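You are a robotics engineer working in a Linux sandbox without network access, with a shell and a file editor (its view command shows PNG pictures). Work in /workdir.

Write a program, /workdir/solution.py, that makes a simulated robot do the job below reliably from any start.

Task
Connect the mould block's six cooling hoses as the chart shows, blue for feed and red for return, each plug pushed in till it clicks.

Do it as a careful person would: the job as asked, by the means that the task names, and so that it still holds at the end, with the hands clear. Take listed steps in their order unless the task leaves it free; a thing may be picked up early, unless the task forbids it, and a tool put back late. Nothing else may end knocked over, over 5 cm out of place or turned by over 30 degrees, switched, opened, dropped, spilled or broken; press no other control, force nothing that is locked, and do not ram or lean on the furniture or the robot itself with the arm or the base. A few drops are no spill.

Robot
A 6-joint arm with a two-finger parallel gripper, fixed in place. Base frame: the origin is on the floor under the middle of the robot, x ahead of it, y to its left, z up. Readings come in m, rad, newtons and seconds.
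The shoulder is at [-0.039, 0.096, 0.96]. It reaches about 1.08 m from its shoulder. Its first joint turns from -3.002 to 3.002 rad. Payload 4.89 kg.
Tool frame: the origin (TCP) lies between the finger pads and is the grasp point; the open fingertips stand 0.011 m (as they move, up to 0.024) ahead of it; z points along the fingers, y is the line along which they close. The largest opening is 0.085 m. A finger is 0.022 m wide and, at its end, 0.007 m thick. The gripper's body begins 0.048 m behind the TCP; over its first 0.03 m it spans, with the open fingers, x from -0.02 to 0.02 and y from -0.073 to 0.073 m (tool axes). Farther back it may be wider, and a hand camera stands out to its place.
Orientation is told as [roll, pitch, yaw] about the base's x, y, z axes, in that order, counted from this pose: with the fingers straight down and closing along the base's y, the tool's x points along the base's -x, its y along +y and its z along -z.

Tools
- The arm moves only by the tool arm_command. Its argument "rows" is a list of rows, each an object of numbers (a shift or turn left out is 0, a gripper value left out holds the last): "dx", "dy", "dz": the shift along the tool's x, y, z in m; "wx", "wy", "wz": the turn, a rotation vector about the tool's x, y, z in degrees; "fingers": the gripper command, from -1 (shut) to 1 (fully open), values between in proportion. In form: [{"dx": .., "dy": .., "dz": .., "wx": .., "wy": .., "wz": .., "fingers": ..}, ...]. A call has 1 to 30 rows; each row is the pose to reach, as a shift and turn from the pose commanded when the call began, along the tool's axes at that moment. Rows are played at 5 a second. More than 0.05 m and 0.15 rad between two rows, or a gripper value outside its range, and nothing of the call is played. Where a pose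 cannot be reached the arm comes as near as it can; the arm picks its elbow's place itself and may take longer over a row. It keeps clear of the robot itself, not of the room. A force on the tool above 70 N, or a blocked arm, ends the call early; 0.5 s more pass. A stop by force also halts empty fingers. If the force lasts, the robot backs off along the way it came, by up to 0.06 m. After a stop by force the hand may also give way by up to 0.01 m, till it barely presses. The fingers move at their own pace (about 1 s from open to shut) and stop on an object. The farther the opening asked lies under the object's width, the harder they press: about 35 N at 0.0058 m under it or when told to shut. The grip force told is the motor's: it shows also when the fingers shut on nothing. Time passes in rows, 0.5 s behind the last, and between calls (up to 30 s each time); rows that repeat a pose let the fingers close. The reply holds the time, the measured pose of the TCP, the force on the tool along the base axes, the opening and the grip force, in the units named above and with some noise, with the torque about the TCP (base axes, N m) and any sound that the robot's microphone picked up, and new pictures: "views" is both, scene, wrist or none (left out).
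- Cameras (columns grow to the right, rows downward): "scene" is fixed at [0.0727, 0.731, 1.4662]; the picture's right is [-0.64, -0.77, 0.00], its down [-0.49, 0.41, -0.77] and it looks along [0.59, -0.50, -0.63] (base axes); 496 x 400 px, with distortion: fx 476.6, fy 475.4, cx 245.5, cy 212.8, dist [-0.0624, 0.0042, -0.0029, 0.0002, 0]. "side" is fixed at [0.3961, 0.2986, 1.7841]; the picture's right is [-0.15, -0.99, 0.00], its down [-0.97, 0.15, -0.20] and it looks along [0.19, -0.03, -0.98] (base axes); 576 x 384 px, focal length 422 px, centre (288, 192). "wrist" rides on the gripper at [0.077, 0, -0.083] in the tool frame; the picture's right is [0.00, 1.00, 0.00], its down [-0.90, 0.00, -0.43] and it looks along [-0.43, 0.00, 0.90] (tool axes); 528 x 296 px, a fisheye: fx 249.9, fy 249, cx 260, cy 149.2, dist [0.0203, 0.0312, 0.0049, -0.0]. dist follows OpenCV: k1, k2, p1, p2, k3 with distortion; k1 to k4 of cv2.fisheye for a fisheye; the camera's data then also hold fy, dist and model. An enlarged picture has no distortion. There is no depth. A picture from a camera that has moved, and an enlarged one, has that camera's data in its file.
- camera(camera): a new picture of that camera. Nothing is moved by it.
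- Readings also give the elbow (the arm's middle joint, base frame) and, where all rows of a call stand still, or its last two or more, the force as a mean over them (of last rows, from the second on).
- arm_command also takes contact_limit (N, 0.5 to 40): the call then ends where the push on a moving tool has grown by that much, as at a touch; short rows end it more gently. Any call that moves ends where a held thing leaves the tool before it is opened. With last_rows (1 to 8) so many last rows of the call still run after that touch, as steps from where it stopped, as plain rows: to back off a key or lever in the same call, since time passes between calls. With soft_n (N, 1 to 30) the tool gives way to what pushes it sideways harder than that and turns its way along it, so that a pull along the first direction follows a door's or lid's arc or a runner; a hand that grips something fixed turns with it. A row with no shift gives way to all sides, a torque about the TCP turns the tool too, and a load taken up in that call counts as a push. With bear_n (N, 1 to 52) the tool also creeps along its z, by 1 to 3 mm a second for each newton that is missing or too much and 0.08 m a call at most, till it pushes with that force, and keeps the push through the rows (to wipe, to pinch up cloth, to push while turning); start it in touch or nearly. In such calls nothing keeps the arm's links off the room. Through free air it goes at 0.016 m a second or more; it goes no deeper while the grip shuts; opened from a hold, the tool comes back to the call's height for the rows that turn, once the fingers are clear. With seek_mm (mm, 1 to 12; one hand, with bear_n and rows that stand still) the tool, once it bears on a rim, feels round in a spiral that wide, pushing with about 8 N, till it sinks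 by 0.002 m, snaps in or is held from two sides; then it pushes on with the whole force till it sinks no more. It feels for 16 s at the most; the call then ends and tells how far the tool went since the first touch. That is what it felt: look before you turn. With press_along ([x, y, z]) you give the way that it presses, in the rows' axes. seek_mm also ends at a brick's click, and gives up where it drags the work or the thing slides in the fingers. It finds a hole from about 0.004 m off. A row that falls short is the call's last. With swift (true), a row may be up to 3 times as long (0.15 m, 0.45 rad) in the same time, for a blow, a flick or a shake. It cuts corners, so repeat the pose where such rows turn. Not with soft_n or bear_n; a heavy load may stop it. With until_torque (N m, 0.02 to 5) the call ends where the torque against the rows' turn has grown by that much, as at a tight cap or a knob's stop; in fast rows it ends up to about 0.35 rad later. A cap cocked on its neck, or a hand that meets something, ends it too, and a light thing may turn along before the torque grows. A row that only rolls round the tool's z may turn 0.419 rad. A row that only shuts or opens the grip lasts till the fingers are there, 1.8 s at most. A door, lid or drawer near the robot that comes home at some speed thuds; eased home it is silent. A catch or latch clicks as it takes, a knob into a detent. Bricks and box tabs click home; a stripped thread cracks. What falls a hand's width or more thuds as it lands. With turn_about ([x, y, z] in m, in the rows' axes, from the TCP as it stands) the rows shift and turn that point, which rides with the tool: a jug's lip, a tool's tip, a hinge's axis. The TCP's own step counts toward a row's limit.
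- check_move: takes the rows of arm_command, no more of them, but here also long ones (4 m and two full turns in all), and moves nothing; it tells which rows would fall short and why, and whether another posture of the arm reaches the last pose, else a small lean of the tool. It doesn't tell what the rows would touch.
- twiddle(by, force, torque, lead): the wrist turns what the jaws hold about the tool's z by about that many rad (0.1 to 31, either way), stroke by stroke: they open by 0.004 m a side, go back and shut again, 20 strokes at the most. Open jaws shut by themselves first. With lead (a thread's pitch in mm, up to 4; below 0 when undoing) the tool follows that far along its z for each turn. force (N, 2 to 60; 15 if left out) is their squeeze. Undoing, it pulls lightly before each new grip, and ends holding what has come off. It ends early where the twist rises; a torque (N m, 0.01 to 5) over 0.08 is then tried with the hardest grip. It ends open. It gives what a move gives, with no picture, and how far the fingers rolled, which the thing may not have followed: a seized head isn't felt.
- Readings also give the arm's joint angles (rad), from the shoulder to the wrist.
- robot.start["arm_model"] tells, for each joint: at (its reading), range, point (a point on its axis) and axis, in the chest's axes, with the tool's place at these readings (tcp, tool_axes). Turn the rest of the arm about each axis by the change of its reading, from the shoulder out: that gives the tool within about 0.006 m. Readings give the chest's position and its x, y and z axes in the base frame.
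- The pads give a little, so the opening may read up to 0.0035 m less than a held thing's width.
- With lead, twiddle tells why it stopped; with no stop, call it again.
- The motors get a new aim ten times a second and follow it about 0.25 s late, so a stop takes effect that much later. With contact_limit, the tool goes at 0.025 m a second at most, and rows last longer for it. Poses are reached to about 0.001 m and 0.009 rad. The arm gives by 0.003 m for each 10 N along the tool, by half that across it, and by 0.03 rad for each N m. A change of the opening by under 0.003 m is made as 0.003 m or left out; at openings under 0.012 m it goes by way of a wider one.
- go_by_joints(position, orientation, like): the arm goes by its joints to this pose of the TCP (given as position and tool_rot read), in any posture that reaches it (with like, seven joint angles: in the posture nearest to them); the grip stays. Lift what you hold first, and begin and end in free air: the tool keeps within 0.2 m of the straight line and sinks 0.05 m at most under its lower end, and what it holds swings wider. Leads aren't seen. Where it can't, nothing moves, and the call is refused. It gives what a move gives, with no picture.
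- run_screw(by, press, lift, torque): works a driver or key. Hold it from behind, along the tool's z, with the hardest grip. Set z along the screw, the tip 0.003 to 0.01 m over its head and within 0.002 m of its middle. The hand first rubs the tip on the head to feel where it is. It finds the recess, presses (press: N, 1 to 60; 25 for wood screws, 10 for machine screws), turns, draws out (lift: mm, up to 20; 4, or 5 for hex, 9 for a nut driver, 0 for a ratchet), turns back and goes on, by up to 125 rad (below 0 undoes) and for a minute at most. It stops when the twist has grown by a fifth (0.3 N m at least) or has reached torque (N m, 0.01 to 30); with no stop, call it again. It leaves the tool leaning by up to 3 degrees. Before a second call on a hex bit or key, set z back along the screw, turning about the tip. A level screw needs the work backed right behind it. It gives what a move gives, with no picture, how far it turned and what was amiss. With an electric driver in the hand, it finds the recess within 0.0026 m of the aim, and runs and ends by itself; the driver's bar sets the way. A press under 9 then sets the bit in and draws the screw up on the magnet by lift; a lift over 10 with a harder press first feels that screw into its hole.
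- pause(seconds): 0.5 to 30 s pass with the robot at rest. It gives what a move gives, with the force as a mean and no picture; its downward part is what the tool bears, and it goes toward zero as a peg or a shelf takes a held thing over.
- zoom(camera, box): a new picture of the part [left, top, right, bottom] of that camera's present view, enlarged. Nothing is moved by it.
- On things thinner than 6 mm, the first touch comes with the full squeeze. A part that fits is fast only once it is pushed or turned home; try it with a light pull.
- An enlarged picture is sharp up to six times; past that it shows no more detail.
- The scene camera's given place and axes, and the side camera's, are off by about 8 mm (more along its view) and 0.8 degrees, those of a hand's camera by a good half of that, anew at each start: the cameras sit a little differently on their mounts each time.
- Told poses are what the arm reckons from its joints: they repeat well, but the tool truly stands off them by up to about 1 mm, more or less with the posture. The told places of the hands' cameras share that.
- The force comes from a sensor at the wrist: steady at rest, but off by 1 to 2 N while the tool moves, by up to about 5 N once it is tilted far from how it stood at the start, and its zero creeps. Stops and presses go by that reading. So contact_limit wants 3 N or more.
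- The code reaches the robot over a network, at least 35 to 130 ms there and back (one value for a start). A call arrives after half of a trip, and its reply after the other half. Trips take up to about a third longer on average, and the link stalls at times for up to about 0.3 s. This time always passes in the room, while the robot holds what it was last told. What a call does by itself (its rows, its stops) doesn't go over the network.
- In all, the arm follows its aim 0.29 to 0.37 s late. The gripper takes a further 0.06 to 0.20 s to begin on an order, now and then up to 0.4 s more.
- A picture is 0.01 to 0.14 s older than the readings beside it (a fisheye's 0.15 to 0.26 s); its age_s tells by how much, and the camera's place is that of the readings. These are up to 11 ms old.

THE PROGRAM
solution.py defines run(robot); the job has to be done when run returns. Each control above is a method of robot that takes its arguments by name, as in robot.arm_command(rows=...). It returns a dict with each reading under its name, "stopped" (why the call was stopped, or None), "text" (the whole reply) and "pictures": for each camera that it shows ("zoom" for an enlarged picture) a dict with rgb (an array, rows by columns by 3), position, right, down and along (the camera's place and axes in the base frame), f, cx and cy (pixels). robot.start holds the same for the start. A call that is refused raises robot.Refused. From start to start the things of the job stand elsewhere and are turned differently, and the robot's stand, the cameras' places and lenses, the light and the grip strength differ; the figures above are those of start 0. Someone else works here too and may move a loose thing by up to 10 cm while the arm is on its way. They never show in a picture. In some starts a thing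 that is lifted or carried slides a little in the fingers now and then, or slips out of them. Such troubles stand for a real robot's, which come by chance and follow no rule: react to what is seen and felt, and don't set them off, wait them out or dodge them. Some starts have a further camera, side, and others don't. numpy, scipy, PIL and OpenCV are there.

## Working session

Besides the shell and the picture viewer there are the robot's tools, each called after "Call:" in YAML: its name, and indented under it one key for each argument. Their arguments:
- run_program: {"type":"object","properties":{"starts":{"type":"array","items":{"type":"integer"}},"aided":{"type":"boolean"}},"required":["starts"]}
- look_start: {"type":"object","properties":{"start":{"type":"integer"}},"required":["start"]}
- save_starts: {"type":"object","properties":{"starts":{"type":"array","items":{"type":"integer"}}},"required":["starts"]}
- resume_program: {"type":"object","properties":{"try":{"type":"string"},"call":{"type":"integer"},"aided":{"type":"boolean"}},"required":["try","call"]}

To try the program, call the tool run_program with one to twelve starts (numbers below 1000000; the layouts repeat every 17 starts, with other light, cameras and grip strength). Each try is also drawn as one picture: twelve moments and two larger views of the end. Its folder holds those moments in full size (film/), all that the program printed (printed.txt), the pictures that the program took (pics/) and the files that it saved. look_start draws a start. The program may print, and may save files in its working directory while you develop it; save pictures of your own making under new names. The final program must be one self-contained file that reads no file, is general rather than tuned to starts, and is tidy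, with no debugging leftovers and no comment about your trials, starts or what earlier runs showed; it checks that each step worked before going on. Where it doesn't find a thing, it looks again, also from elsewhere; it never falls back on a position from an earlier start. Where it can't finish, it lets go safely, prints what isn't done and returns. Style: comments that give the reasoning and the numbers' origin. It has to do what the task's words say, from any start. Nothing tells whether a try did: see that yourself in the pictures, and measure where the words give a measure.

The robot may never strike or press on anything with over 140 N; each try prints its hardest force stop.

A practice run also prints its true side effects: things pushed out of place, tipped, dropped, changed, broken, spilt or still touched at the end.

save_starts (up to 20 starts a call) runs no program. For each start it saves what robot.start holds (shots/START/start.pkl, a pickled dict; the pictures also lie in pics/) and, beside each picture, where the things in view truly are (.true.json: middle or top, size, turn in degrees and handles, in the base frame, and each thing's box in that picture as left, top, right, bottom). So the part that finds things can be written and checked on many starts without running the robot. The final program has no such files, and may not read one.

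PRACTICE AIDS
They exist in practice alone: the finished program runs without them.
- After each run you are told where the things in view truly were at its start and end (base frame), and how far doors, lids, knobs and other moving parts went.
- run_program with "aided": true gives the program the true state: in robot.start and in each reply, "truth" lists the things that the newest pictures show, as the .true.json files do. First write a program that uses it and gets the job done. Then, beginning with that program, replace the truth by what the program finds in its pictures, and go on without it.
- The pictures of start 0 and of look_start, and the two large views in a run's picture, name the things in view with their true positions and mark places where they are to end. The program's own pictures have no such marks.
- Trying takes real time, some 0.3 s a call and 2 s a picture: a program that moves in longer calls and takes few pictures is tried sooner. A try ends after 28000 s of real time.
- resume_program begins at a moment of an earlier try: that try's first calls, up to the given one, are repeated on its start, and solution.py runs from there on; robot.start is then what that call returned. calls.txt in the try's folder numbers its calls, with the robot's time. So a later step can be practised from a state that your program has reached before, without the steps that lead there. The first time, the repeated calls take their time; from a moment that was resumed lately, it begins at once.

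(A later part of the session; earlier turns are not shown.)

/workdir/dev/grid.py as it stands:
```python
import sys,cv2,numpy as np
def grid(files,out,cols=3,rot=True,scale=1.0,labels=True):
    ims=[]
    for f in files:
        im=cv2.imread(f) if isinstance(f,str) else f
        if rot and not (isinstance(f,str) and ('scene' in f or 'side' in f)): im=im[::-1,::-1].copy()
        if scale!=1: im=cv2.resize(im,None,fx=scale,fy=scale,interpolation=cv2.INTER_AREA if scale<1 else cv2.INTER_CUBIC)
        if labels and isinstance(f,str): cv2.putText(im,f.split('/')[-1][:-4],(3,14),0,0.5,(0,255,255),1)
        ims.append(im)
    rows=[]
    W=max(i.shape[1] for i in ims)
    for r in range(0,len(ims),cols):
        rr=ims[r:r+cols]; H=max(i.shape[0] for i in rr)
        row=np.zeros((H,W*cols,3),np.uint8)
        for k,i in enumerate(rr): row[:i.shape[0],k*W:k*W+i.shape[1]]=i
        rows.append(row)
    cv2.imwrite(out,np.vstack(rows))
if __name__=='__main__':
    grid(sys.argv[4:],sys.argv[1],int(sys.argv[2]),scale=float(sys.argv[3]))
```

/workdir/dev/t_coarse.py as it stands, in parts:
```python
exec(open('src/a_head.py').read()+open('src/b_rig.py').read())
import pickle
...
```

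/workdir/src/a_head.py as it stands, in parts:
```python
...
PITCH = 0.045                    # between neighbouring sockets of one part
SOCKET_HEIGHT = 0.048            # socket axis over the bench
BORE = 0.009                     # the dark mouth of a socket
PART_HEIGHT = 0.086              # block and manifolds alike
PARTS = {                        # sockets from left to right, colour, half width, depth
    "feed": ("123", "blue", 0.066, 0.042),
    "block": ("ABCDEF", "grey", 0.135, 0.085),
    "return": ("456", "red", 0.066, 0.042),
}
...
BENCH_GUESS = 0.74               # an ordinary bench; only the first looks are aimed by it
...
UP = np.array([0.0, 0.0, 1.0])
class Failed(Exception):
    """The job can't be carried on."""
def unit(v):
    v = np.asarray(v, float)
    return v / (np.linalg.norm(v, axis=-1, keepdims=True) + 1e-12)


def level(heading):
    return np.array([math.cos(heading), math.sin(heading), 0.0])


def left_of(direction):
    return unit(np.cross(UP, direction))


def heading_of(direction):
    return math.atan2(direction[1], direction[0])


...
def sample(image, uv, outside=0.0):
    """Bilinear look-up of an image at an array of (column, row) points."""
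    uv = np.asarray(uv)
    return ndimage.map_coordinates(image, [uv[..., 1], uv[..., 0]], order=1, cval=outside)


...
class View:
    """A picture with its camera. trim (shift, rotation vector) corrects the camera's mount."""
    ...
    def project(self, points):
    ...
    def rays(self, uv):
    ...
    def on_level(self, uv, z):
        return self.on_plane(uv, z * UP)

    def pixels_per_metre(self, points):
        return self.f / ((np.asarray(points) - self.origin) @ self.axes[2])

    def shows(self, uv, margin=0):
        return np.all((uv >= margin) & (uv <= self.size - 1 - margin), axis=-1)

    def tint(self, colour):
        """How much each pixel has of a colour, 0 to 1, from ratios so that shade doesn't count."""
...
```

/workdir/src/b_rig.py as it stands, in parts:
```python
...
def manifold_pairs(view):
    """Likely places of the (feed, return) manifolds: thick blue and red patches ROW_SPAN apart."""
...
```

View /workdir/view/g.png

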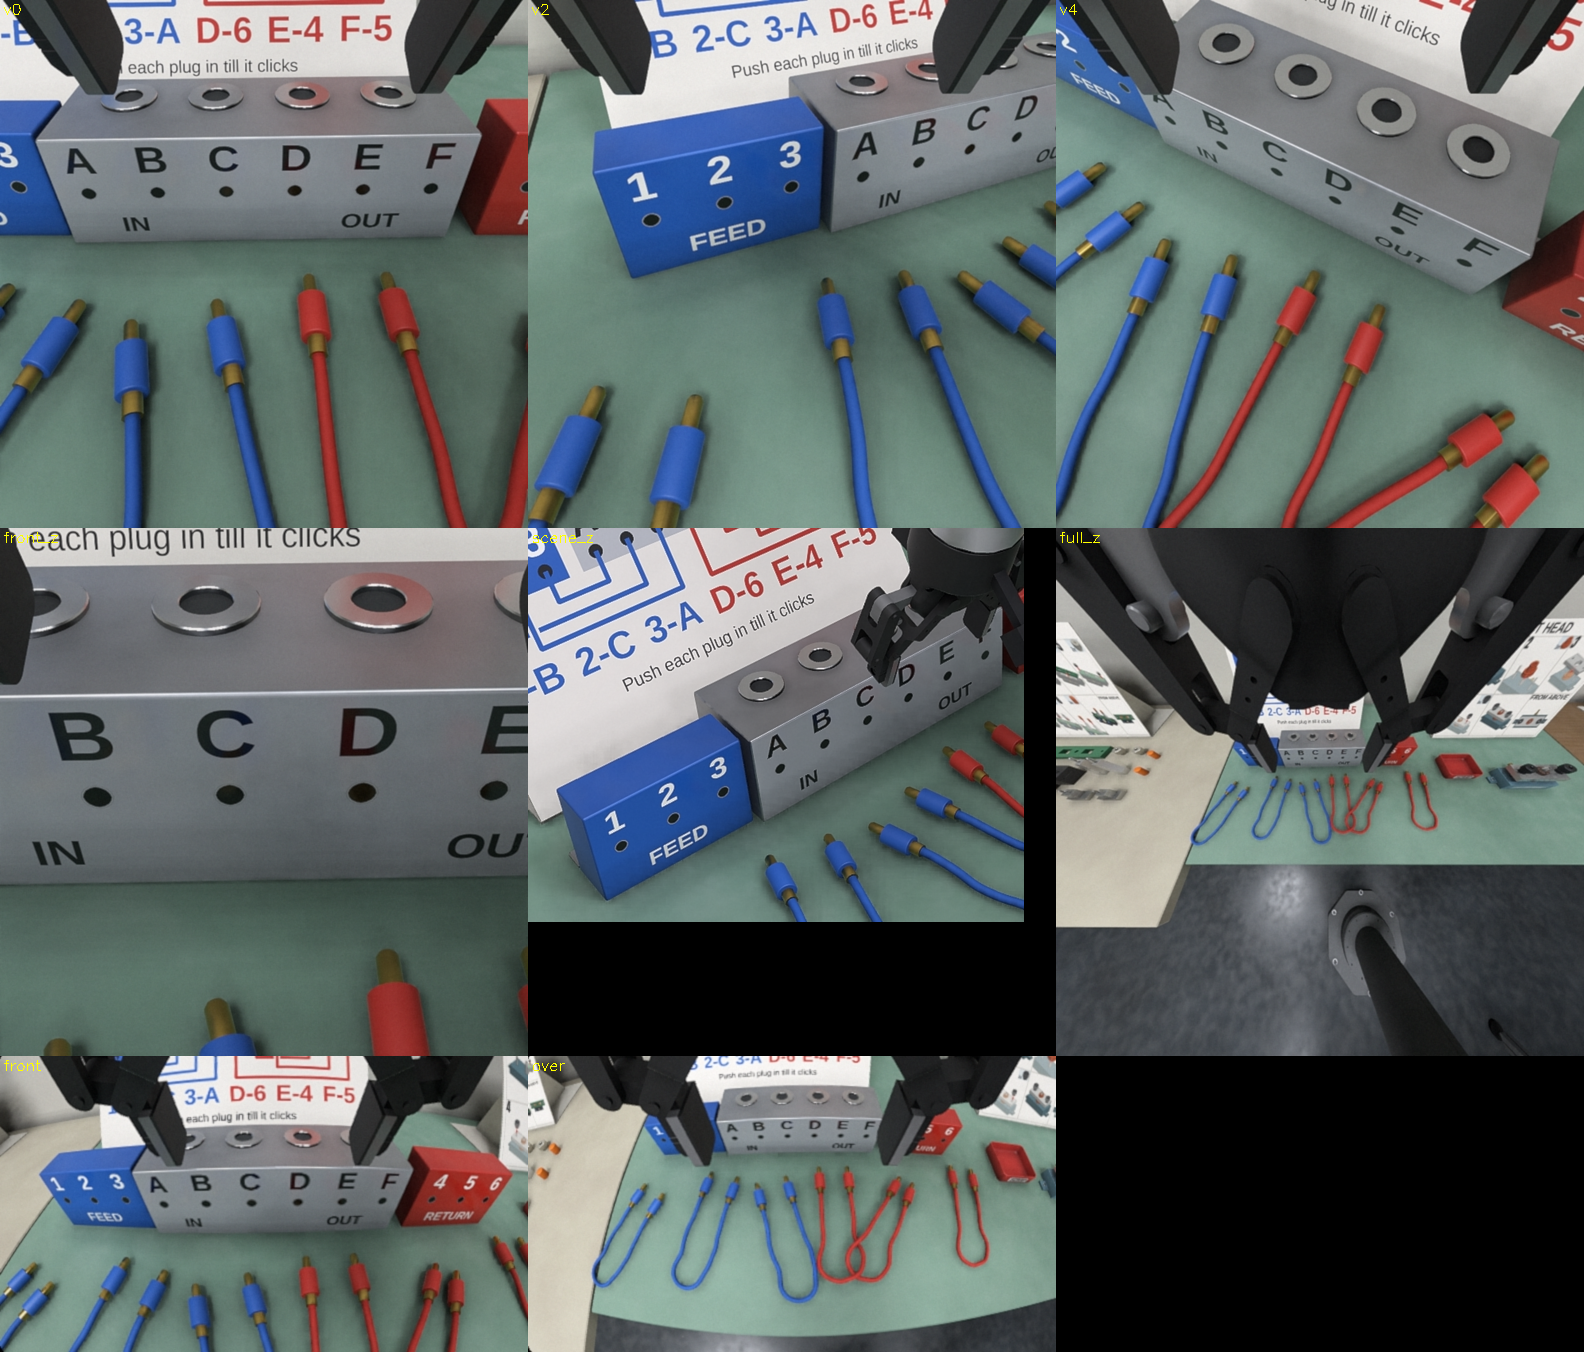

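```bash
cd /workdir; df -h . | tail -1; ls runs/004_start0/pics | head -30; cat runs/004_start0/pics/003_zoom.json 2>/dev/null | head -c 800; du -sh runs/*; python3 - <<'E'
import pickle
d=pickle.load(open('/workdir/runs/004_start0/near.pkl','rb'))
print(d['last']); print(d['o'])
E
grep -h -i "stop\|heard" runs/00[4-8]*/printed.txt | cut -c1-900 | head -12
```

```text
/dev/vda        252G  1.5G   80G   2% /
000_scene.json
000_scene.png
000_side.json
000_side.png
000_wrist.json
000_wrist.png
003_zoom.json
003_zoom.png
010_zoom.json
010_zoom.png
012_zoom.json
012_zoom.png
013_zoom.json
013_zoom.png
015_zoom.json
015_zoom.png
016_wrist.json
016_wrist.png
022_zoom.json
022_zoom.png
029_zoom.json
029_zoom.png
037_zoom.json
037_zoom.png
038_wrist.json
038_wrist.png
041_wrist.json
041_wrist.png
042_zoom.json
042_zoom.png
{"position": [0.5802, 0.449, 0.8776], "right": [0.2272, 0.9739, 0.0022], "down": [0.7429, -0.1748, 0.6462], "along": [0.6297, -0.1451, -0.7631], "f": 739.3, "cx": 263.8, "cy": 124.4, "age_s": 0.229}14M	runs/002_start0
25M	runs/003_start0
19M	runs/004_start0
7.3M	runs/005_start0
4.0M	runs/006_start0
19M	runs/007_start0
9.1M	runs/008_start0
{'stopped': None, 'text': "t: 15.2\nposition: [0.7153, 0.4691, 0.8055]\ntool_rot: [0.002, -0.258, 0.002]\nft_force: [0.2, -0.8, -1.1]\nmean force: [0.7, -0.39, -0.64]\nft_torque: [0.14, -0.02, 0.04]\nwidth: 0.0168\nfinger_force: 34.6\njoint angles: [0.49, 0.862, 0.0, 1.306, 2.398, 1.689, 0.475]\nelbow: [0.3411, 0.158, 1.2371]\njoints allow a turn about the tool's z of: [2.443, -3.491]\nchest position: [0.0, -0.0001, 0.9601]\nchest axes: [[1.0, 0.0, 0.0], [0.0, 1.0, 0.0], [0.0, 0.0, 1.0]]", 't': 15.2, 'position': [0.7153, 0.4691, 0.8055], 'tool_rot': [0.002, -0.258, 0.002], 'ft_force': [0.2, -0.8, -1.1], 'mean force': [0.7, -0.39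, -0.64], 'ft_torque': [0.14, -0.02, 0.04], 'width': 0.0168, 'finger_force': 34.6, 'joint angles': [0.49, 0.862, 0.0, 1.306, 2.398, 1.689, 0.475], 'elbow': [0.3411, 0.158, 1.2371], "joints allow a turn about the tool's z of": [2.443, -3.491], 'chest position': [0.0, -0.0001, 0.9601], 'chest axes': [[1.0, 0.0, 0.0], [0.0, 1.0, 0.0], [0.0, 0.0, 1.0]], 'truth': [{'name': 'blue hose', 'centre': [0.558, 0.585, 0.745], 'corners': [[0.491, 0.602, 0.743], [0.619, 0.529, 0.748], [0.64, 0.575, 0.748], [0.508, 0.631, 0.744]], 'top_z': 0.749}, {'name': 'blue hose plug', 'centre': [0.662, 0.564, 0.748], 'size': [0.017, 0.017, 0.052], 'yaw': 65.0, 'tilt': 90, 'foot_top_z': [0.74, 0.757]}, {'name': 'blue hose plug', 'centre': [0.641, 0.519, 0.748], 'size': [0.017, 0.017, 0.052], 'yaw': 65.0, 'tilt': 90, 'foot_top_z': [0.74, 0.757]}, {'name': 'blue hose', 'centre': [0.613, 0.443, 0.759], 'corners': [[0.551, 0.443, 0.746], [0.675, 0.375, 0.749], [0.7, 0.469, 0.788], [0.559, 0.481, 0.757]], 'top_z': 0.788}, {'name': 'blue hose plug', 'centre': [0.724, 0.469, 0.788], 'size': [0.017, 0.017, 0.052], 'yaw': 90.0, 'tilt': 90, 'foot_top_z': [0.779, 0.796]}, {'name': 'blue hose plug', 'centre': [0.696, 0.364, 0.749], 'size': [0.017, 0.017, 0.052], 'yaw': 63.0, 'tilt': 90, 'foot_top_z': [0.738, 0.759]}, {'name': 'blue hose', 'centre': [0.564, 0.278, 0.745], 'corners': [[0.497, 0.281, 0.744], [0.503, 0.247, 0.743], [0.648, 0.276, 0.748], [0.634, 0.324, 0.748]], 'top_z': 0.749}, {'name': 'blue hose plug', 'centre': [0.657, 0.33, 0.748], 'size': [0.017, 0.017, 0.052], 'yaw': 106.0, 'tilt': 90, 'foot_top_z': [0.74, 0.757]}, {'name': 'blue hose plug', 'centre': [0.671, 0.282, 0.748], 'size': [0.017, 0.017, 0.052], 'yaw': 106.0, 'tilt': 90, 'foot_top_z': [0.74, 0.757]}, {'name': 'red hose', 'centre': [0.586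, 0.205, 0.747], 'corners': [[0.528, 0.229, 0.749], [0.531, 0.179, 0.753], [0.666, 0.182, 0.748], [0.664, 0.231, 0.748]], 'top_z': 0.753}, {'name': 'red hose plug', 'centre': [0.688, 0.232, 0.748], 'size': [0.017, 0.017, 0.052], 'yaw': 91.0, 'tilt': 90, 'foot_top_z': [0.739, 0.758]}, {'name': 'red hose plug', 'centre': [0.69, 0.182, 0.749], 'size': [0.017, 0.017, 0.052], 'yaw': 91.0, 'tilt': 90, 'foot_top_z': [0.739, 0.758]}, {'name': 'red hose', 'centre': [0.581, 0.143, 0.748], 'corners': [[0.52, 0.152, 0.744], [0.64, 0.087, 0.748], [0.656, 0.116, 0.751], [0.545, 0.195, 0.749]], 'top_z': 0.752}, {'name': 'red hose plug', 'centre': [0.675, 0.102, 0.749], 'size': [0.017, 0.017, 0.052], 'yaw': 54.0, 'tilt': 86, 'foot_top_z': [0.737, 0.761]}, {'name': 'red hose plug', 'centre': [0.661, 0.076, 0.748], 'size': [0.017, 0.017, 0.052], 'yaw': 63.0, 'tilt': 90, 'foot_top_z': [0.739, 0.758]}, {'name': 'red hose', 'centre': [0.595, -0.042, 0.745], 'corners': [[0.536, -0.06, 0.743], [0.671, -0.076, 0.748], [0.677, -0.027, 0.748], [0.541, -0.01, 0.743]], 'top_z': 0.749}]}
{'stopped': None, 'text': '4.18 times; it has an f, cx and cy of its own', '4.18 times; it has an f, cx and cy of its own': '', 'truth': [{'name': 'blue hose', 'centre': [0.558, 0.585, 0.745], 'corners': [[0.491, 0.602, 0.743], [0.619, 0.529, 0.748], [0.64, 0.575, 0.748], [0.508, 0.631, 0.744]], 'top_z': 0.749}, {'name': 'blue hose plug', 'centre': [0.662, 0.564, 0.748], 'size': [0.017, 0.017, 0.052], 'yaw': 65.0, 'tilt': 90, 'foot_top_z': [0.74, 0.757]}, {'name': 'blue hose plug', 'centre': [0.641, 0.519, 0.748], 'size': [0.017, 0.017, 0.052], 'yaw': 65.0, 'tilt': 90, 'foot_top_z': [0.74, 0.757]}, {'name': 'blue hose', 'centre': [0.613, 0.443, 0.759], 'corners': [[0.551, 0.443, 0.746], [0.675, 0.375, 0.749], [0.7,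 0.469, 0.788], [0.559, 0.481, 0.757]], 'top_z': 0.788}, {'name': 'blue hose plug', 'centre': [0.724, 0.469, 0.788], 'size': [0.017, 0.017, 0.052], 'yaw': 90.0, 'tilt': 90, 'foot_top_z': [0.779, 0.796]}, {'name': 'blue hose plug', 'centre': [0.696, 0.364, 0.749], 'size': [0.017, 0.017, 0.052], 'yaw': 63.0, 'tilt': 90, 'foot_top_z': [0.738, 0.759]}, {'name': 'blue hose', 'centre': [0.564, 0.278, 0.745], 'corners': [[0.497, 0.281, 0.744], [0.503, 0.247, 0.743], [0.648, 0.276, 0.748], [0.634, 0.324, 0.748]], 'top_z': 0.749}, {'name': 'blue hose plug', 'centre': [0.657, 0.33, 0.748], 'size': [0.017, 0.017, 0.052], 'yaw': 106.0, 'tilt': 90, 'foot_top_z': [0.74, 0.757]}, {'name': 'blue hose plug', 'centre': [0.671, 0.282, 0.748], 'size': [0.017, 0.017, 0.052], 'yaw': 106.0, 'tilt': 90, 'foot_top_z': [0.74, 0.757]}, {'name': 'red hose', 'centre': [0.586, 0.205, 0.747], 'corners': [[0.528, 0.229, 0.749], [0.531, 0.179, 0.753], [0.666, 0.182, 0.748], [0.664, 0.231, 0.748]], 'top_z': 0.753}, {'name': 'red hose plug', 'centre': [0.688, 0.232, 0.748], 'size': [0.017, 0.017, 0.052], 'yaw': 91.0, 'tilt': 90, 'foot_top_z': [0.739, 0.758]}, {'name': 'red hose plug', 'centre': [0.69, 0.182, 0.749], 'size': [0.017, 0.017, 0.052], 'yaw': 91.0, 'tilt': 90, 'foot_top_z': [0.739, 0.758]}, {'name': 'red hose', 'centre': [0.581, 0.143, 0.748], 'corners': [[0.52, 0.152, 0.744], [0.64, 0.087, 0.748], [0.656, 0.116, 0.751], [0.545, 0.195, 0.749]], 'top_z': 0.752}, {'name': 'red hose plug', 'centre': [0.675, 0.102, 0.749], 'size': [0.017, 0.017, 0.052], 'yaw': 54.0, 'tilt': 86, 'foot_top_z': [0.737, 0.761]}, {'name': 'red hose plug', 'centre': [0.661, 0.076, 0.748], 'size': [0.017, 0.017, 0.052], 'yaw': 63.0, 'tilt': 90, 'foot_top_z': [0.739, 0.758]}, {'name': 'red hose', 'centre': [0.595, -0.042,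 0.745], 'corners': [[0.536, -0.06, 0.743], [0.671, -0.076, 0.748], [0.677, -0.027, 0.748], [0.541, -0.01, 0.743]], 'top_z': 0.749}]}
GO [0.6736 0.4279 0.7579] | t: 8.2 | position: [0.6734, 0.428, 0.764] | tool_rot: [0.0, -0.258, -0.229] | ft_force: [0.1, -0.9, 0.6] | ft_torque: [0.11, -0.02, 0.03] | width: 0.0356 | finger_force: 0.2 | joint angles: [0.483, 0.826, 0.0, 1.503, 2.527, 1.738, 0.696] | elbow: [0.333, 0.151, 1.2479] | joints allow a turn about the tool's z of: [2.269, -3.665] | chest position: [0.0, -0.0001, 0.9601] | chest axes: [[1.0, 0.0, 0.0], [0.0, 1.0, 0.0], [0.0, 0.0, 1.0]] | stopped in row 9: the force on the tool changed by as much as was asked; the commanded pose now lies on the row's line, as far along as the tool got
GO [0.7433 0.4694 0.8052] | t: 38.3 | position: [0.7384, 0.4698, 0.8053] | tool_rot: [0.002, -0.251, 0.003] | ft_force: [-10.7, -0.2, 1.8] | mean force: [-10.49, -0.13, 1.66] | ft_torque: [0.09, 0.1, 0.04] | width: 0.0168 | finger_force: 34.7 | heard: snap
GO [0.7288 0.4694 0.8052] | t: 61.3 | position: [0.7271, 0.4698, 0.8047] | tool_rot: [0.004, -0.262, 0.005] | ft_force: [-2.3, 1.8, -0.2] | mean force: [0.76, 2.41, -0.84] | ft_torque: [0.12, 0.07, 0.09] | width: 0.0168 | finger_force: 34.6 | heard: pop
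GO [0.7483 0.4708 0.8052] | t: 20.4 | position: [0.7391, 0.4706, 0.8055] | tool_rot: [-0.009, -0.239, 0.002] | ft_force: [-27.6, -6.2, 4.3] | mean force: [-26.86, -6.46, 4.14] | ft_torque: [-0.14, 0.37, -0.14] | width: 0.0168 | finger_force: 34.8 | heard: snap
GO [0.7153 0.4708 0.8052] | t: 22.1 | position: [0.7149, 0.4704, 0.8055] | tool_rot: [0.0, -0.264, 0.002] | ft_force: [0.6, -0.7, -0.8] | ft_torque: [0.12, 0.03, 0.03] | width: 0.0168 | finger_force: 34.4 | heard: pop
GO [0.7483 0.4718 0.8052] | t: 27.4 | position: [0.7392, 0.4707, 0.8056] | tool_rot: [-0.01, -0.241, 0.0] | ft_force: [-27.6, -9.6, 4.9] | mean force: [-27.18, -9.84, 4.83] | ft_torque: [-0.2, 0.38, -0.19] | width: 0.0168 | finger_force: 35.0 | heard: snap
GO [0.7153 0.4718 0.8052] | t: 29.2 | position: [0.7151, 0.4718, 0.8051] | tool_rot: [0.0, -0.264, 0.002] | ft_force: [0.3, -0.7, -1.2] | ft_torque: [0.11, -0.02, 0.06] | width: 0.0168 | finger_force: 34.8 | heard: pop
GO [0.7483 0.4698 0.8072] | t: 39.0 | position: [0.7392, 0.4704, 0.8057] | tool_rot: [-0.007, -0.237, 0.004] | ft_force: [-26.2, -4.3, 0.2] | mean force: [-25.68, -4.3, 0.37] | ft_torque: [-0.03, 0.46, -0.09] | width: 0.0168 | finger_force: 35.1 | heard: snap
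GO [0.7153 0.4698 0.8072] | t: 40.7 | position: [0.7149, 0.4697, 0.8072] | tool_rot: [-0.002, -0.264, 0.002] | ft_force: [0.5, -0.3, -0.7] | ft_torque: [0.05, 0.02, 0.02] | width: 0.0168 | finger_force: 34.9 | heard: pop
GO [0.7243 0.4694 0.8082] | t: 51.6 | position: [0.7184, 0.4695, 0.8076] | tool_rot: [0.0, -0.033, 0.003] | ft_force: [-17.1, -0.9, 0.3] | mean force: [-18.59, -1.69, 0.2] | ft_torque: [0.0, 0.28, -0.03] | width: 0.0123 | finger_force: 0.3 | heard: snap
GO [0.6855 0.4697 0.8052] | t: 56.1 | position: [0.6853, 0.4693, 0.8056] | tool_rot: [-0.002, -0.023, 0.004] | ft_force: [0.1, -0.1, 0.2] | ft_torque: [0.02, -0.01, 0.0] | width: 0.0104 | finger_force: 34.4 | heard: pop
```

```bash
cd /workdir; git init -q . 2>/dev/null; mv src/b_rig.py src/c_rig.py
python3 - <<'E'
s=open('src/a_head.py').read()
s=s.replace('PART_HEIGHT = 0.086 ','PART_HEIGHT = 0.090 ').replace('"blue", 0.066, 0.042','"blue", 0.068, 0.045').replace('"red", 0.066, 0.042','"red", 0.068, 0.045').replace('0.135, 0.085','0.135, 0.090')
open('src/a_head.py','w').write(s)
E
cat > src/b_arm.py <<'E'


# ---------------------------------------------------------------- the arm

FINGERS_DOWN = np.diag([-1.0, 1.0, -1.0])
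CAMERA_AT = np.array([0.077, 0.0, -0.083])       # in the tool frame, as told
CAMERA_ALONG = unit([-0.43, 0.0, 0.90])
WIDEST = 0.085

# Parts of the hand camera's picture to enlarge, as shares of its width and height.
WIDE_BOX = (0.21, 0.0, 0.78, 0.50)               # 75 degrees across, mostly clear of the fingers
FACE_BOX = (0.25, 0.0, 0.74, 0.68)               # 65 degrees across
NEAR_BOX = (0.32, 0.20, 0.66, 0.80)              # a plug just under the fingers
HELD_BOX = (0.38, 0.405, 0.606, 0.81)            # a held plug and the socket ahead of it


def hand(heading, lean=0.0, roll=0.0):
    """Tool axes: camera on the robot's side, finger tips leaning forward by lean."""
    return Rotation.from_euler("ZYX", [heading, -lean, roll]).as_matrix() @ FINGERS_DOWN


def aimed_at(target, distance, axes):
    """The pose that puts target in the middle of the hand camera's picture."""
    return target - axes @ (distance * CAMERA_ALONG + CAMERA_AT), axes


class Arm:
    """Moves in base coordinates. A pose is (TCP position, tool axes as columns)."""

    def __init__(self, robot):
        self.robot = robot
        self.reading = robot.start
        self.aim = self.pose                 # rows count from the commanded pose, so keep it
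        self.trim = np.zeros(6)
        self.sounds = ""
        self.frame = np.array(robot.start["pictures"]["wrist"]["rgb"].shape[1::-1])

    @property
    def pose(self):
        axes = Rotation.from_euler("xyz", self.reading["tool_rot"]).as_matrix() @ FINGERS_DOWN
        return np.array(self.reading["position"], float), axes

    @property
    def force(self):
        return np.array(self.reading.get("mean force") or self.reading["ft_force"], float)

    @property
    def width(self):
        return self.reading["width"]

    def rows(self, poses):
        place, axes = self.aim
        keys = ("dx", "dy", "dz", "wx", "wy", "wz")
        return [dict(zip(keys, map(float, np.r_[axes.T @ (p - place), Rotation.from_matrix(axes.T @ a).as_rotvec(True)])))
                for p, a in poses]

    def go(self, *poses, opening=None, stride=0.045, hold=0, **options):
        """Go in straight lines through the poses. True unless the move was cut short."""
        path, (place, axes) = [], self.aim
        for goal, goal_axes in poses:
            turn = Rotation.from_matrix(axes.T @ goal_axes).as_rotvec()
            # A row may be 0.05 m and 0.15 rad long; slow moves turn slowly too.
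            steps = max(1, math.ceil(max(np.linalg.norm(goal - place) / stride,
                                         np.linalg.norm(turn) / min(0.13, 6 * stride))))
            path += [(place + (goal - place) * k / steps, axes @ Rotation.from_rotvec(turn * k / steps).as_matrix())
                     for k in range(1, steps + 1)]
            place, axes = goal, goal_axes
        path += [(place, axes)] * (hold if path else max(hold, 1))
        self.sounds = ""
        while path:
            part, path = path[:30], path[30:]
            rows = self.rows(part)
            if opening is not None:
                rows = [dict(row, fingers=float(np.clip(2 * opening / WIDEST - 1, -1, 1))) for row in rows]
            self.reading = self.robot.arm_command(rows=rows, **options)
            self.sounds += "".join(line for line in self.reading["text"].splitlines() if line.startswith("heard"))
            self.aim = part[-1]
            # Unloaded, the arm ends within 1 mm of its aim; a larger gap means the aim isn't what is kept here.
            astray = np.linalg.norm(self.pose[0] - self.aim[0]) > 0.0025 and np.linalg.norm(self.force) < 4
            if self.reading["stopped"] or astray or "bear_n" in options:
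                self.aim = self.pose
            if self.reading["stopped"]:
                return False
        return True

    def shifted(self, shift):
        return self.aim[0] + shift, self.aim[1]

    def picture(self, box):
        """An enlarged picture from the hand camera. End the move before it with hold rows: pictures lag."""
        box = [int(round(v)) for v in np.array(box) * np.tile(self.frame, 2)]
        return View(self.robot.zoom(camera="wrist", box=box)["pictures"]["zoom"], self.trim)

    def look(self, pose, box, **options):
        self.go(pose, hold=1, **options)
        return self.picture(box)
E
cat >> src/c_rig.py <<'E'


def dark_spots(view):
    """Centres and long diameters (pixels) of filled dark ellipses: the mouths of empty sockets."""
    value = view.rgb.max(2)
    dark = value < 0.62 * cv2.medianBlur(value, min(int(0.1 * view.f), 200) | 1).astype(np.float32)
    count, labels, stats, _ = cv2.connectedComponentsWithStats(dark.astype(np.uint8))
    spots = []
    for i in np.nonzero((stats[:, cv2.CC_STAT_AREA] > 25) & (stats[:, cv2.CC_STAT_AREA] < 3000))[0]:
        uv = np.argwhere(labels == i)[:, ::-1]
        short, long = 4 * np.sqrt(np.maximum(np.linalg.eigvalsh(np.cov(uv.T)), 1e-6))
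        if len(uv) > 0.95 * math.pi * short * long / 4 and short > 0.35 * long and view.shows(uv, 1).all():
            spots.append([*uv.mean(0), long])
    return np.array(spots).reshape(-1, 3)


def socket_row(view, part):
    """The part's sockets from left to right, if the view shows them all; their spacing gives the range."""
    names, colour = PARTS[part][:2]
    spots = dark_spots(view)
    spots = spots[view.rays(spots[:, :2])[:, 2] < -0.15]
    places = view.on_level(spots[:, :2], BENCH_GUESS + SOCKET_HEIGHT)
    best = (0.003, None)
    for first, last in itertools.permutations(range(len(spots)), 2):
        span = places[last] - places[first]
        scale = PITCH * (len(names) - 1) / np.linalg.norm(span)
        if not 0.6 < scale < 1.6 or left_of(span) @ view.axes[2] < 0.2:
            continue
        misses, picked = cKDTree(places).query(np.linspace(places[first], places[last], len(names)))
        row = view.origin + (places[picked] - view.origin) * scale
        bores = spots[picked, 2] / view.pixels_per_metre(row)
        beside = view.project(row + 0.3 * PITCH * unit(span))
        tints = {c: np.median(sample(view.tint(c), beside)) for c in ("blue", "red")}
        seen = max(tints, key=tints.get) if max(tints.values()) > 0.6 else "grey"
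        if seen == colour and np.all(abs(bores / BORE - 1) < 0.4) and misses.max() < best[0]:
            best = (misses.max(), row)
    return best[1]


class Rig:
    """Block and manifolds: where each socket is and which way it leads in."""

    def __init__(self, middles, headings):
        self.middles, self.headings = dict(zip(PARTS, middles)), dict(zip(PARTS, headings))
        self.sockets, self.inward = {}, {}
        for part, (names, *_) in PARTS.items():
            inward = level(self.headings[part])
            for k, name in enumerate(names):
                self.sockets[name] = self.middles[part] + left_of(inward) * PITCH * ((len(names) - 1) / 2 - k)
                self.inward[name] = inward
        self.middle = self.middles["block"]
        self.bench = self.middle[2] - SOCKET_HEIGHT
        self.ahead = left_of(self.middles["return"] - self.middles["feed"])
        self.left = left_of(self.ahead)
        self.heading = heading_of(self.ahead)

    def corners(self, part):
        half, depth = PARTS[part][2:]
        inward = level(self.headings[part])
        foot = self.middles[part] - SOCKET_HEIGHT * UP
        return np.array([foot + i * half * left_of(inward) + j * depth * inward + k * PART_HEIGHT * UP
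                         for i, j, k in itertools.product((-1, 1), (0, 1), (0, 1))])

    def gap(self, points):
        """Distance of points from the nearest of the three parts."""
        gaps = []
        for part, (_, _, half, depth) in PARTS.items():
            inward = level(self.headings[part])
            centre = self.middles[part] + inward * depth / 2 + (PART_HEIGHT / 2 - SOCKET_HEIGHT) * UP
            out = abs((points - centre) @ np.array([inward, left_of(inward), UP]).T) - [depth / 2, half, PART_HEIGHT / 2]
            gaps.append(np.linalg.norm(np.maximum(out, 0), axis=-1) + np.minimum(out.max(-1), 0))
        return np.min(gaps, axis=0)


def adjust(pictures, rows):
    """Fit the parts' places and the hand camera's mounting error to the sockets in all pictures."""
    def rig_of(x):
        return Rig([np.r_[x[7 + 3 * i:9 + 3 * i], x[6]] for i in range(3)], x[9::3])

    x = np.r_[np.zeros(6), np.mean([row[:, 2].mean() for row in rows]),
              np.concatenate([[*row.mean(0)[:2], heading_of(left_of(row[-1] - row[0]))] for row in rows])]
    spots = [dark_spots(View(picture))[:, :2] for picture in pictures]
    for reach in (0.011, 0.003):             # a socket's label is 20 mm over it
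        sockets = np.array(list(rig_of(x).sockets.values()))
        matches = []
        for picture, seen in zip(pictures, spots):
            if len(seen):
                view = View(picture, x[:6])
                misses, nearest = cKDTree(seen).query(view.project(sockets))
                good = misses < reach * view.pixels_per_metre(sockets)
                matches.append((picture, good, seen[nearest[good]]))

        def errors(x):
            sockets = np.array(list(rig_of(x).sockets.values()))
            pixels = [(View(picture, x[:6]).project(sockets[good]) - uv).ravel() for picture, good, uv in matches]
            # In units of their spread: 0.4 px, and the told 4 mm and 0.008 rad of the mount.
            return np.concatenate([np.concatenate(pixels) / 0.4, x[:3] / 0.004, x[3:6] / 0.008])

        fit = least_squares(errors, x, loss="soft_l1", x_scale=0.001)
        x = fit.x
    if sum(good.sum() for _, good, _ in matches) < 24 or np.median(abs(fit.fun)) > 2:
        raise Failed("the sockets don't fit together in the pictures")
    return rig_of(x), x[:6]


def rough_places(arm):
    """Guesses at the manifolds' places: from the fixed cameras, then from a sweep with the hand's."""
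    pictures = arm.robot.start["pictures"]
    for name in pictures:
        yield from manifold_pairs(View(pictures[name]))[:1]
    for heading in (0.0, 0.5, -0.5, 1.0, -1.0):
        pose = 0.45 * level(heading) + (BENCH_GUESS + 0.4) * UP, hand(heading, 0.45)
        yield from manifold_pairs(arm.look(pose, WIDE_BOX, opening=WIDEST))[:2]


def survey(arm):
    """Find the twelve sockets. Views from left and right, some rolled, also calibrate the camera."""
    for feed, back in rough_places(arm):
        ahead = left_of(back - feed)
        heading = heading_of(ahead)
        pictures, rows = [], []
        for part, share in zip(PARTS, (0.0, 0.5, 1.0)):
            target = feed + share * (back - feed) - 0.02 * ahead - 0.01 * UP
            found = []
            for k, (turn, lean, roll, distance) in enumerate(
                    [(-0.35, 0.5, 0.0, 0.28), (0.35, 0.5, 0.0, 0.28), (0.0, 0.5, 0.0, 0.36), (0.0, 0.3, 0.0, 0.3)]):
                if k >= 2 and found:
                    break
                if part == "block" and k < 2:
                    turn, lean, roll = -0.3 * turn, 0.35, 1.2 * turn
                axes = hand(heading + turn, lean) @ Rotation.from_rotvec(roll * CAMERA_ALONG).as_matrix()
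                view = arm.look(aimed_at(target, distance, axes), FACE_BOX, opening=WIDEST)
                pictures.append(view.picture)
                row = socket_row(view, part)
                if row is not None:
                    found.append(row)
                    target = row.mean(0)
            if not found:
                break
            rows.append(np.mean(found, axis=0))
        else:
            rig, arm.trim = adjust(pictures, rows)
            return rig, [View(picture, arm.trim) for picture in pictures]
    raise Failed("the block and its manifolds weren't found")
E
cat > dev/rec.py <<'E'


import pickle as _pk, time as _tm
np.set_printoptions(precision=4, suppress=True, linewidth=220)
class _Rec:
    def __init__(s, robot):
        s._r = robot; s.start = robot.start; s.Refused = robot.Refused; s.n = 0
        s._f = open('log.pkl', 'wb'); s._put('start', {}, robot.start)
    def _put(s, name, args, o):
        o = dict(o)
        if 'pictures' in o:
            o['pictures'] = {k: dict(P, rgb=cv2.imencode('.png', np.asarray(P['rgb']))[1]) for k, P in o['pictures'].items()}
        _pk.dump((s.n, name, args, o), s._f); s._f.flush(); s.n += 1
    def __getattr__(s, name):
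        def call(**kw):
            o = getattr(s._r, name)(**kw)
            s._put(name, kw, o)
            if name == 'arm_command' and (o['stopped'] or 'heard' in o['text']):
                print(f"   [{s.n-1}] t={o['t']} F={o.get('mean force') or o['ft_force']} w={o['width']}", o['stopped'] or '', *[l for l in o['text'].splitlines() if l.startswith('heard')])
            return o
        return call
_run = run
def run(robot):
    global REC
    REC = _Rec(robot)
    _run(REC)
E
cat > dev/build.py <<'E'
"""python3 dev/build.py [main.py|-] [--final]: join the parts into solution.py"""
import sys,glob
parts=sorted(glob.glob('/workdir/src/*.py'))
s=''.join(open(p).read() for p in parts)
args=[a for a in sys.argv[1:] if not a.startswith('--')]
if '--final' in sys.argv:
    s=''.join(l for l in s.splitlines(True) if not l.rstrip().endswith('#D'))
else:
    for a in args: s+='\n\n'+open(a).read()
    s+=open('/workdir/dev/rec.py').read()
compile(s,'solution.py','exec')
open('/workdir/solution.py','w').write(s); print(len(s.splitlines()),'lines')
E
cat > dev/lib.py <<'E'
import glob,pickle,sys,time
sys.path.insert(0,'/workdir/dev')
from grid import grid
for _p in sorted(glob.glob('/workdir/src/*.py')): exec(compile(open(_p).read(),_p,'exec'))
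np.set_printoptions(precision=4,suppress=True,linewidth=220)
def load(run,decode=True):
    out=[]
    f=open(glob.glob(f'/workdir/runs/{run}*/log.pkl')[0],'rb')
    while True:
        try: n,name,args,o=pickle.load(f)
        except (EOFError,pickle.UnpicklingError): break
        if decode:
            for P in o.get('pictures',{}).values(): P['rgb']=cv2.imdecode(P['rgb'],1)
        out.append((n,name,args,o))
    return out
def zooms(L): return [(n,o['pictures']['zoom']) for n,name,a,o in L if name=='zoom']
def bgr(v): return np.ascontiguousarray(v.rgb[:,:,::-1])
E
cat > dev/m1.py <<'E'
def run(robot):
    arm=Arm(robot)
    rig,views=survey(arm)
    print('trim',arm.trim,'bench',rig.bench,'head',rig.heading,rig.headings)
    for k,v in rig.sockets.items(): print(k,v)
    pickle_=__import__('pickle'); pickle_.dump((list(rig.middles.values()),list(rig.headings.values()),arm.trim),open('rig.pkl','wb'))
    arm.look(aimed_at(rig.middle+0.14*rig.ahead+0.10*UP,0.36,hand(rig.heading,0.75)),FACE_BOX)
    for s in (-0.15,0.15):
        c=rig.middle+s*rig.left
        for out,side,lean in ((0.12,-0.08,0.0),(0.02,0,-0.2),(0.12,0.08,0.0)):
            arm.look((c-out*rig.ahead+side*rig.left+0.23*UP,hand(rig.heading,lean)),WIDE_BOX)
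    for k in '16':
        for lean,dz,out in ((0.26,0.017,0.01),(0.0,0.017,0.01),(-0.2,-0.02,0.06),(0.26,0.26,-0.04),(0.0,0.26,0.0)):
            o=robot.check_move(rows=arm.rows([(rig.sockets[k]-out*rig.ahead+dz*UP,hand(rig.heading,lean))]))
            print(k,lean,dz,o['text'][:300].replace('\n',' | '))
E
python3 dev/build.py dev/m1.py
```

```text
445 lines
```

Call:
run_program:
  starts: [0,7,13]
  aided: true

```text
start 0: the program ran to its end; ended at 28 s after 36 calls; force stops 0; side effects: none; picture: runs/009_start0/film.png
truly, at the start (base frame, m): blue hose middle [0.558, 0.585, 0.745]; blue hose plug middle [0.662, 0.564, 0.748], turned 65.0 degrees; blue hose plug middle [0.641, 0.519, 0.748], turned 65.0 degrees; blue hose middle [0.575, 0.426, 0.745]; blue hose plug middle [0.682, 0.426, 0.748], turned 77.0 degrees; blue hose plug middle [0.67, 0.377, 0.748], turned 77.0 degrees; blue hose middle [0.564, 0.278, 0.745]; blue hose plug middle [0.657, 0.33, 0.748], turned 106.0 degrees; blue hose plug middle [0.671, 0.282, 0.748], turned 106.0 degrees; red hose middle [0.586, 0.205, 0.747]; red hose plug middle [0.688, 0.232, 0.748], turned 91.0 degrees; red hose plug middle [0.69, 0.182, 0.749], turned 91.0 degrees; red hose middle [0.581, 0.143, 0.748]; red hose plug middle [0.675, 0.102, 0.749], turned 54.0 degrees; red hose plug middle [0.661, 0.076, 0.748], turned 63.0 degrees; red hose middle [0.595, -0.042, 0.745]
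truly, at the end (base frame, m): blue hose middle [0.558, 0.585, 0.745]; blue hose plug middle [0.662, 0.564, 0.748], turned 65.0 degrees; blue hose plug middle [0.641, 0.519, 0.748], turned 65.0 degrees; blue hose middle [0.575, 0.426, 0.745]; blue hose plug middle [0.682, 0.426, 0.748], turned 77.0 degrees; blue hose plug middle [0.67, 0.377, 0.748], turned 77.0 degrees; blue hose middle [0.564, 0.278, 0.745]; blue hose plug middle [0.657, 0.33, 0.748], turned 106.0 degrees; blue hose plug middle [0.671, 0.282, 0.748], turned 106.0 degrees; red hose middle [0.586, 0.205, 0.747]; red hose plug middle [0.688, 0.232, 0.748], turned 91.0 degrees; red hose plug middle [0.69, 0.182, 0.749], turned 91.0 degrees; red hose middle [0.581, 0.143, 0.748]; red hose plug middle [0.675, 0.102, 0.749], turned 54.0 degrees; red hose plug middle [0.661, 0.076, 0.748], turned 63.0 degrees; red hose middle [0.595, -0.042, 0.745]
trim [-0.0002 -0.0053  0.0073 -0.0034 -0.0031 -0.0033] bench 0.7425853189069709 head -0.00045198229877933403 {'feed': np.float64(0.0012211826099326004), 'block': np.float64(0.021219700813387112), 'return': np.float64(-0.0024840322258294295)}
1 [0.7544 0.5149 0.7906]
2 [0.7545 0.4699 0.7906]
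3 [0.7545 0.4249 0.7906]
A [0.7476 0.375  0.7906]
B [0.7486 0.33   0.7906]
C [0.7495 0.285  0.7906]
D [0.7505 0.24   0.7906]
E [0.7514 0.195  0.7906]
F [0.7524 0.15   0.7906]
4 [0.7544 0.0842 0.7906]
5 [0.7543 0.0392 0.7906]
6 [ 0.7542 -0.0058  0.7906]
1 0.26 0.017 every row is in reach
1 0.0 0.017 every row is in reach
1 -0.2 -0.02 every row is in reach
1 0.26 0.26 every row is in reach
1 0.0 0.26 would fall short: row 1 (row 1: joint 3 at its end (1 is at the shoulder); short by 0.007 m and 0.0 rad; no clear posture reaches the last pose from here; it does with the tool turned by [0.192, -0.192, 0.0] rad about the base axes)
6 0.26 0.017 every row is in reach
6 0.0 0.017 every row is in reach
6 -0.2 -0.02 every row is in reach
6 0.26 0.26 every row is in reach
6 0.0 0.26 every row is in reach

start 7: the program ran to its end; ended at 29 s after 36 calls; force stops 0; side effects: none; picture: runs/009_start7/film.png
truly, at the start (base frame, m): blue hose middle [0.608, 0.624, 0.745]; blue hose plug middle [0.714, 0.627, 0.748], turned 78.0 degrees; blue hose plug middle [0.704, 0.578, 0.748], turned 78.0 degrees; blue hose middle [0.657, 0.464, 0.745]; blue hose plug middle [0.746, 0.521, 0.748], turned 108.0 degrees; blue hose plug middle [0.763, 0.474, 0.748], turned 109.0 degrees; blue hose middle [0.673, 0.466, 0.752]; blue hose plug middle [0.736, 0.384, 0.749], turned 26.0 degrees; blue hose plug middle [0.717, 0.371, 0.749], turned 37.0 degrees; red hose middle [0.619, 0.274, 0.745]; red hose plug middle [0.71, 0.329, 0.748], turned 107.0 degrees; red hose plug middle [0.725, 0.281, 0.748], turned 108.0 degrees; red hose middle [0.653, 0.188, 0.745]; red hose plug middle [0.752, 0.228, 0.748], turned 98.0 degrees; red hose plug middle [0.759,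 0.178, 0.748], turned 99.0 degrees; red hose middle [0.591, 0.102, 0.745]
truly, at the end (base frame, m): blue hose middle [0.608, 0.624, 0.745]; blue hose plug middle [0.714, 0.627, 0.748], turned 78.0 degrees; blue hose plug middle [0.704, 0.578, 0.748], turned 78.0 degrees; blue hose middle [0.657, 0.464, 0.745]; blue hose plug middle [0.746, 0.521, 0.748], turned 108.0 degrees; blue hose plug middle [0.763, 0.474, 0.748], turned 109.0 degrees; blue hose middle [0.673, 0.466, 0.752]; blue hose plug middle [0.736, 0.384, 0.749], turned 26.0 degrees; blue hose plug middle [0.717, 0.371, 0.749], turned 37.0 degrees; red hose middle [0.619, 0.274, 0.745]; red hose plug middle [0.71, 0.329, 0.748], turned 107.0 degrees; red hose plug middle [0.725, 0.281, 0.748], turned 108.0 degrees; red hose middle [0.653, 0.188, 0.745]; red hose plug middle [0.752, 0.228, 0.748], turned 98.0 degrees; red hose plug middle [0.759, 0.178, 0.748], turned 99.0 degrees; red hose middle [0.591, 0.102, 0.745]
trim [-0.0014 -0.004  -0.0099  0.008   0.0034 -0.0011] bench 0.7406451860281541 head -0.0008380803798773985 {'feed': np.float64(-0.0050477285507022455), 'block': np.float64(-0.00014738876624550057), 'return': np.float64(-0.0006269378041788211)}
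1 [0.808  0.6148 0.7886]
2 [0.8078 0.5698 0.7886]
3 [0.8076 0.5248 0.7886]
A [0.8076 0.4671 0.7886]
B [0.8076 0.4221 0.7886]
C [0.8076 0.3771 0.7886]
D [0.8076 0.3321 0.7886]
E [0.8075 0.2871 0.7886]
F [0.8075 0.2421 0.7886]
4 [0.8075 0.1844 0.7886]
5 [0.8075 0.1394 0.7886]
6 [0.8074 0.0944 0.7886]
1 0.26 0.017 every row is in reach
1 0.0 0.017 would fall short: row 1 (row 1: joint 3 at its end (1 is at the shoulder); short by 0.133 m and 0.0 rad; no clear posture reaches the last pose from here; it does with the tool turned by [0.367, -0.367, 0.0] rad about the base axes)
1 -0.2 -0.02 would fall short: row 1 (row 1: joint 3 at its end (1 is at the shoulder); short by 0.13 m and 0.105 rad; no clear posture reaches the last pose from here; it does with the tool turned by [0.367, -0.367, -0.07] rad about the base axes)
1 0.26 0.26 would fall short: row 1 (row 1: joint 3 at its end (1 is at the shoulder); short by 0.142 m and 0.209 rad; no clear posture reaches the last pose from here)
1 0.0 0.26 would fall short: row 1 (row 1: joint 3 at its end (1 is at the shoulder); short by 0.114 m and 0.0 rad; no clear posture reaches the last pose from here)
6 0.26 0.017 every row is in reach
6 0.0 0.017 every row is in reach
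6 -0.2 -0.02 every row is in reach
6 0.26 0.26 every row is in reach
6 0.0 0.26 every row is in reach

start 13: the program ran to its end; ended at 26 s after 36 calls; force stops 0; side effects: none; picture: runs/009_start13/film.png
truly, at the start (base frame, m): blue hose middle [0.473, 0.462, 0.745]; blue hose plug middle [0.571, 0.504, 0.748], turned 100.0 degrees; blue hose plug middle [0.579, 0.455, 0.748], turned 100.0 degrees; blue hose middle [0.464, 0.33, 0.748]; blue hose plug middle [0.559, 0.379, 0.749], turned 104.0 degrees; blue hose plug middle [0.57, 0.334, 0.748], turned 106.0 degrees; blue hose middle [0.489, 0.317, 0.754]; blue hose plug middle [0.519, 0.218, 0.749], turned -156.0 degrees; blue hose plug middle [0.495, 0.218, 0.75], turned 171.0 degrees; red hose middle [0.534, 0.154, 0.745]; red hose plug middle [0.635, 0.185, 0.748], turned 94.0 degrees; red hose plug middle [0.638, 0.135, 0.748], turned 94.0 degrees; red hose middle [0.472, 0.068, 0.745]; red hose plug middle [0.577, 0.079, 0.748], turned 83.0 degrees; red hose plug middle [0.571, 0.029, 0.748], turned 82.0 degrees; red hose middle [0.479, -0.023, 0.745]
truly, at the end (base frame, m): blue hose middle [0.473, 0.462, 0.745]; blue hose plug middle [0.571, 0.504, 0.748], turned 100.0 degrees; blue hose plug middle [0.579, 0.455, 0.748], turned 100.0 degrees; blue hose middle [0.464, 0.33, 0.748]; blue hose plug middle [0.559, 0.379, 0.749], turned 104.0 degrees; blue hose plug middle [0.57, 0.334, 0.748], turned 106.0 degrees; blue hose middle [0.489, 0.317, 0.754]; blue hose plug middle [0.519, 0.218, 0.749], turned -156.0 degrees; blue hose plug middle [0.495, 0.218, 0.75], turned 171.0 degrees; red hose middle [0.534, 0.154, 0.745]; red hose plug middle [0.635, 0.185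, 0.748], turned 94.0 degrees; red hose plug middle [0.638, 0.135, 0.748], turned 94.0 degrees; red hose middle [0.472, 0.068, 0.745]; red hose plug middle [0.577, 0.079, 0.748], turned 83.0 degrees; red hose plug middle [0.571, 0.029, 0.748], turned 82.0 degrees; red hose middle [0.479, -0.023, 0.745]
trim [-0.0018  0.0014  0.0004 -0.0076  0.0059 -0.0017] bench 0.7411369039707352 head -0.0005898144578082862 {'feed': np.float64(-0.0051676696891668605), 'block': np.float64(0.026987647613769164), 'return': np.float64(0.0016636734617166702)}
1 [0.708  0.4651 0.7891]
2 [0.7078 0.4201 0.7891]
3 [0.7075 0.3751 0.7891]
A [0.7002 0.308  0.7891]
B [0.7014 0.263  0.7891]
C [0.7026 0.218  0.7891]
D [0.7038 0.1731 0.7891]
E [0.705  0.1281 0.7891]
F [0.7062 0.0831 0.7891]
4 [0.7075 0.0344 0.7891]
5 [ 0.7075 -0.0106  0.7891]
6 [ 0.7076 -0.0556  0.7891]
1 0.26 0.017 every row is in reach
1 0.0 0.017 every row is in reach
1 -0.2 -0.02 every row is in reach
1 0.26 0.26 every row is in reach
1 0.0 0.26 every row is in reach
6 0.26 0.017 every row is in reach
6 0.0 0.017 every row is in reach
6 -0.2 -0.02 every row is in reach
6 0.26 0.26 every row is in reach
6 0.0 0.26 every row is in reach
```

```bash
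cd /workdir; python3 - <<'E'
exec(open('dev/lib.py').read())
for s in (7,):
    L=load(f'009_start{s}')
    Z=zooms(L)
    grid([bgr(View(P)) for n,P in Z][:13],'view/g.png',4,scale=0.9)
    for n,name,a,o in L:
        if name=='arm_command': print(n,len(a['rows']),o['t'],o['position'],o['tool_rot'],o['stopped'],[l for l in o['text'].splitlines()[12:]])
    for n,P in Z: print(n,P['f'],P['cx'],P['cy'],P['age_s'])
E
```

```text
1 12 3.1 [0.6744, 0.6167, 0.921] [0.0, -0.497, -0.339] None []
3 7 5.4 [0.6855, 0.5308, 0.918] [0.005, -0.501, 0.361] None []
5 5 7.3 [0.6888, 0.3644, 0.9353] [-0.307, -0.29, 0.513] None []
7 9 10.0 [0.6945, 0.3458, 0.9348] [0.314, -0.293, -0.485] None []
9 5 11.9 [0.6804, 0.1889, 0.9214] [0.0, -0.497, -0.337] None []
11 7 14.2 [0.685, 0.1007, 0.917] [0.002, -0.5, 0.364] None []
13 8 17.2 [0.7253, 0.3551, 1.012] [-0.002, -0.751, 0.005] None []
15 7 19.4 [0.6865, 0.1244, 1.0191] [0.005, 0.0, 0.0] None []
17 4 21.1 [0.7872, 0.2049, 1.0185] [0.004, 0.201, 0.002] None []
19 4 22.7 [0.6876, 0.2846, 1.0187] [0.003, 0.0, 0.0] None []
21 5 24.5 [0.6874, 0.4248, 1.0185] [0.003, 0.002, -0.002] None []
23 4 26.2 [0.7528, 0.4766, 1.018] [0.004, 0.126, 0.0] None ['chest axes: [[1.0, 0.0, 0.0001], [0.0, 1.0, 0.0], [-0.0001, 0.0, 1.0]]']
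25 4 28.0 [0.6871, 0.5852, 1.0186] [-0.002, 0.002, -0.002] None []
2 413.5 260.2 369.0 0.188
4 413.5 260.2 369.0 0.178
6 413.5 260.2 369.0 0.2
8 413.5 260.2 369.0 0.18
10 413.5 260.2 369.0 0.178
12 413.5 260.2 369.0 0.189
14 413.5 260.2 369.0 0.2
16 344.0 260.4 396.3 0.207
18 344.0 260.4 396.3 0.178
20 344.0 260.4 396.3 0.192
22 344.0 260.4 396.3 0.197
24 344.0 260.4 396.3 0.198
26 344.0 260.4 396.3 0.186
```

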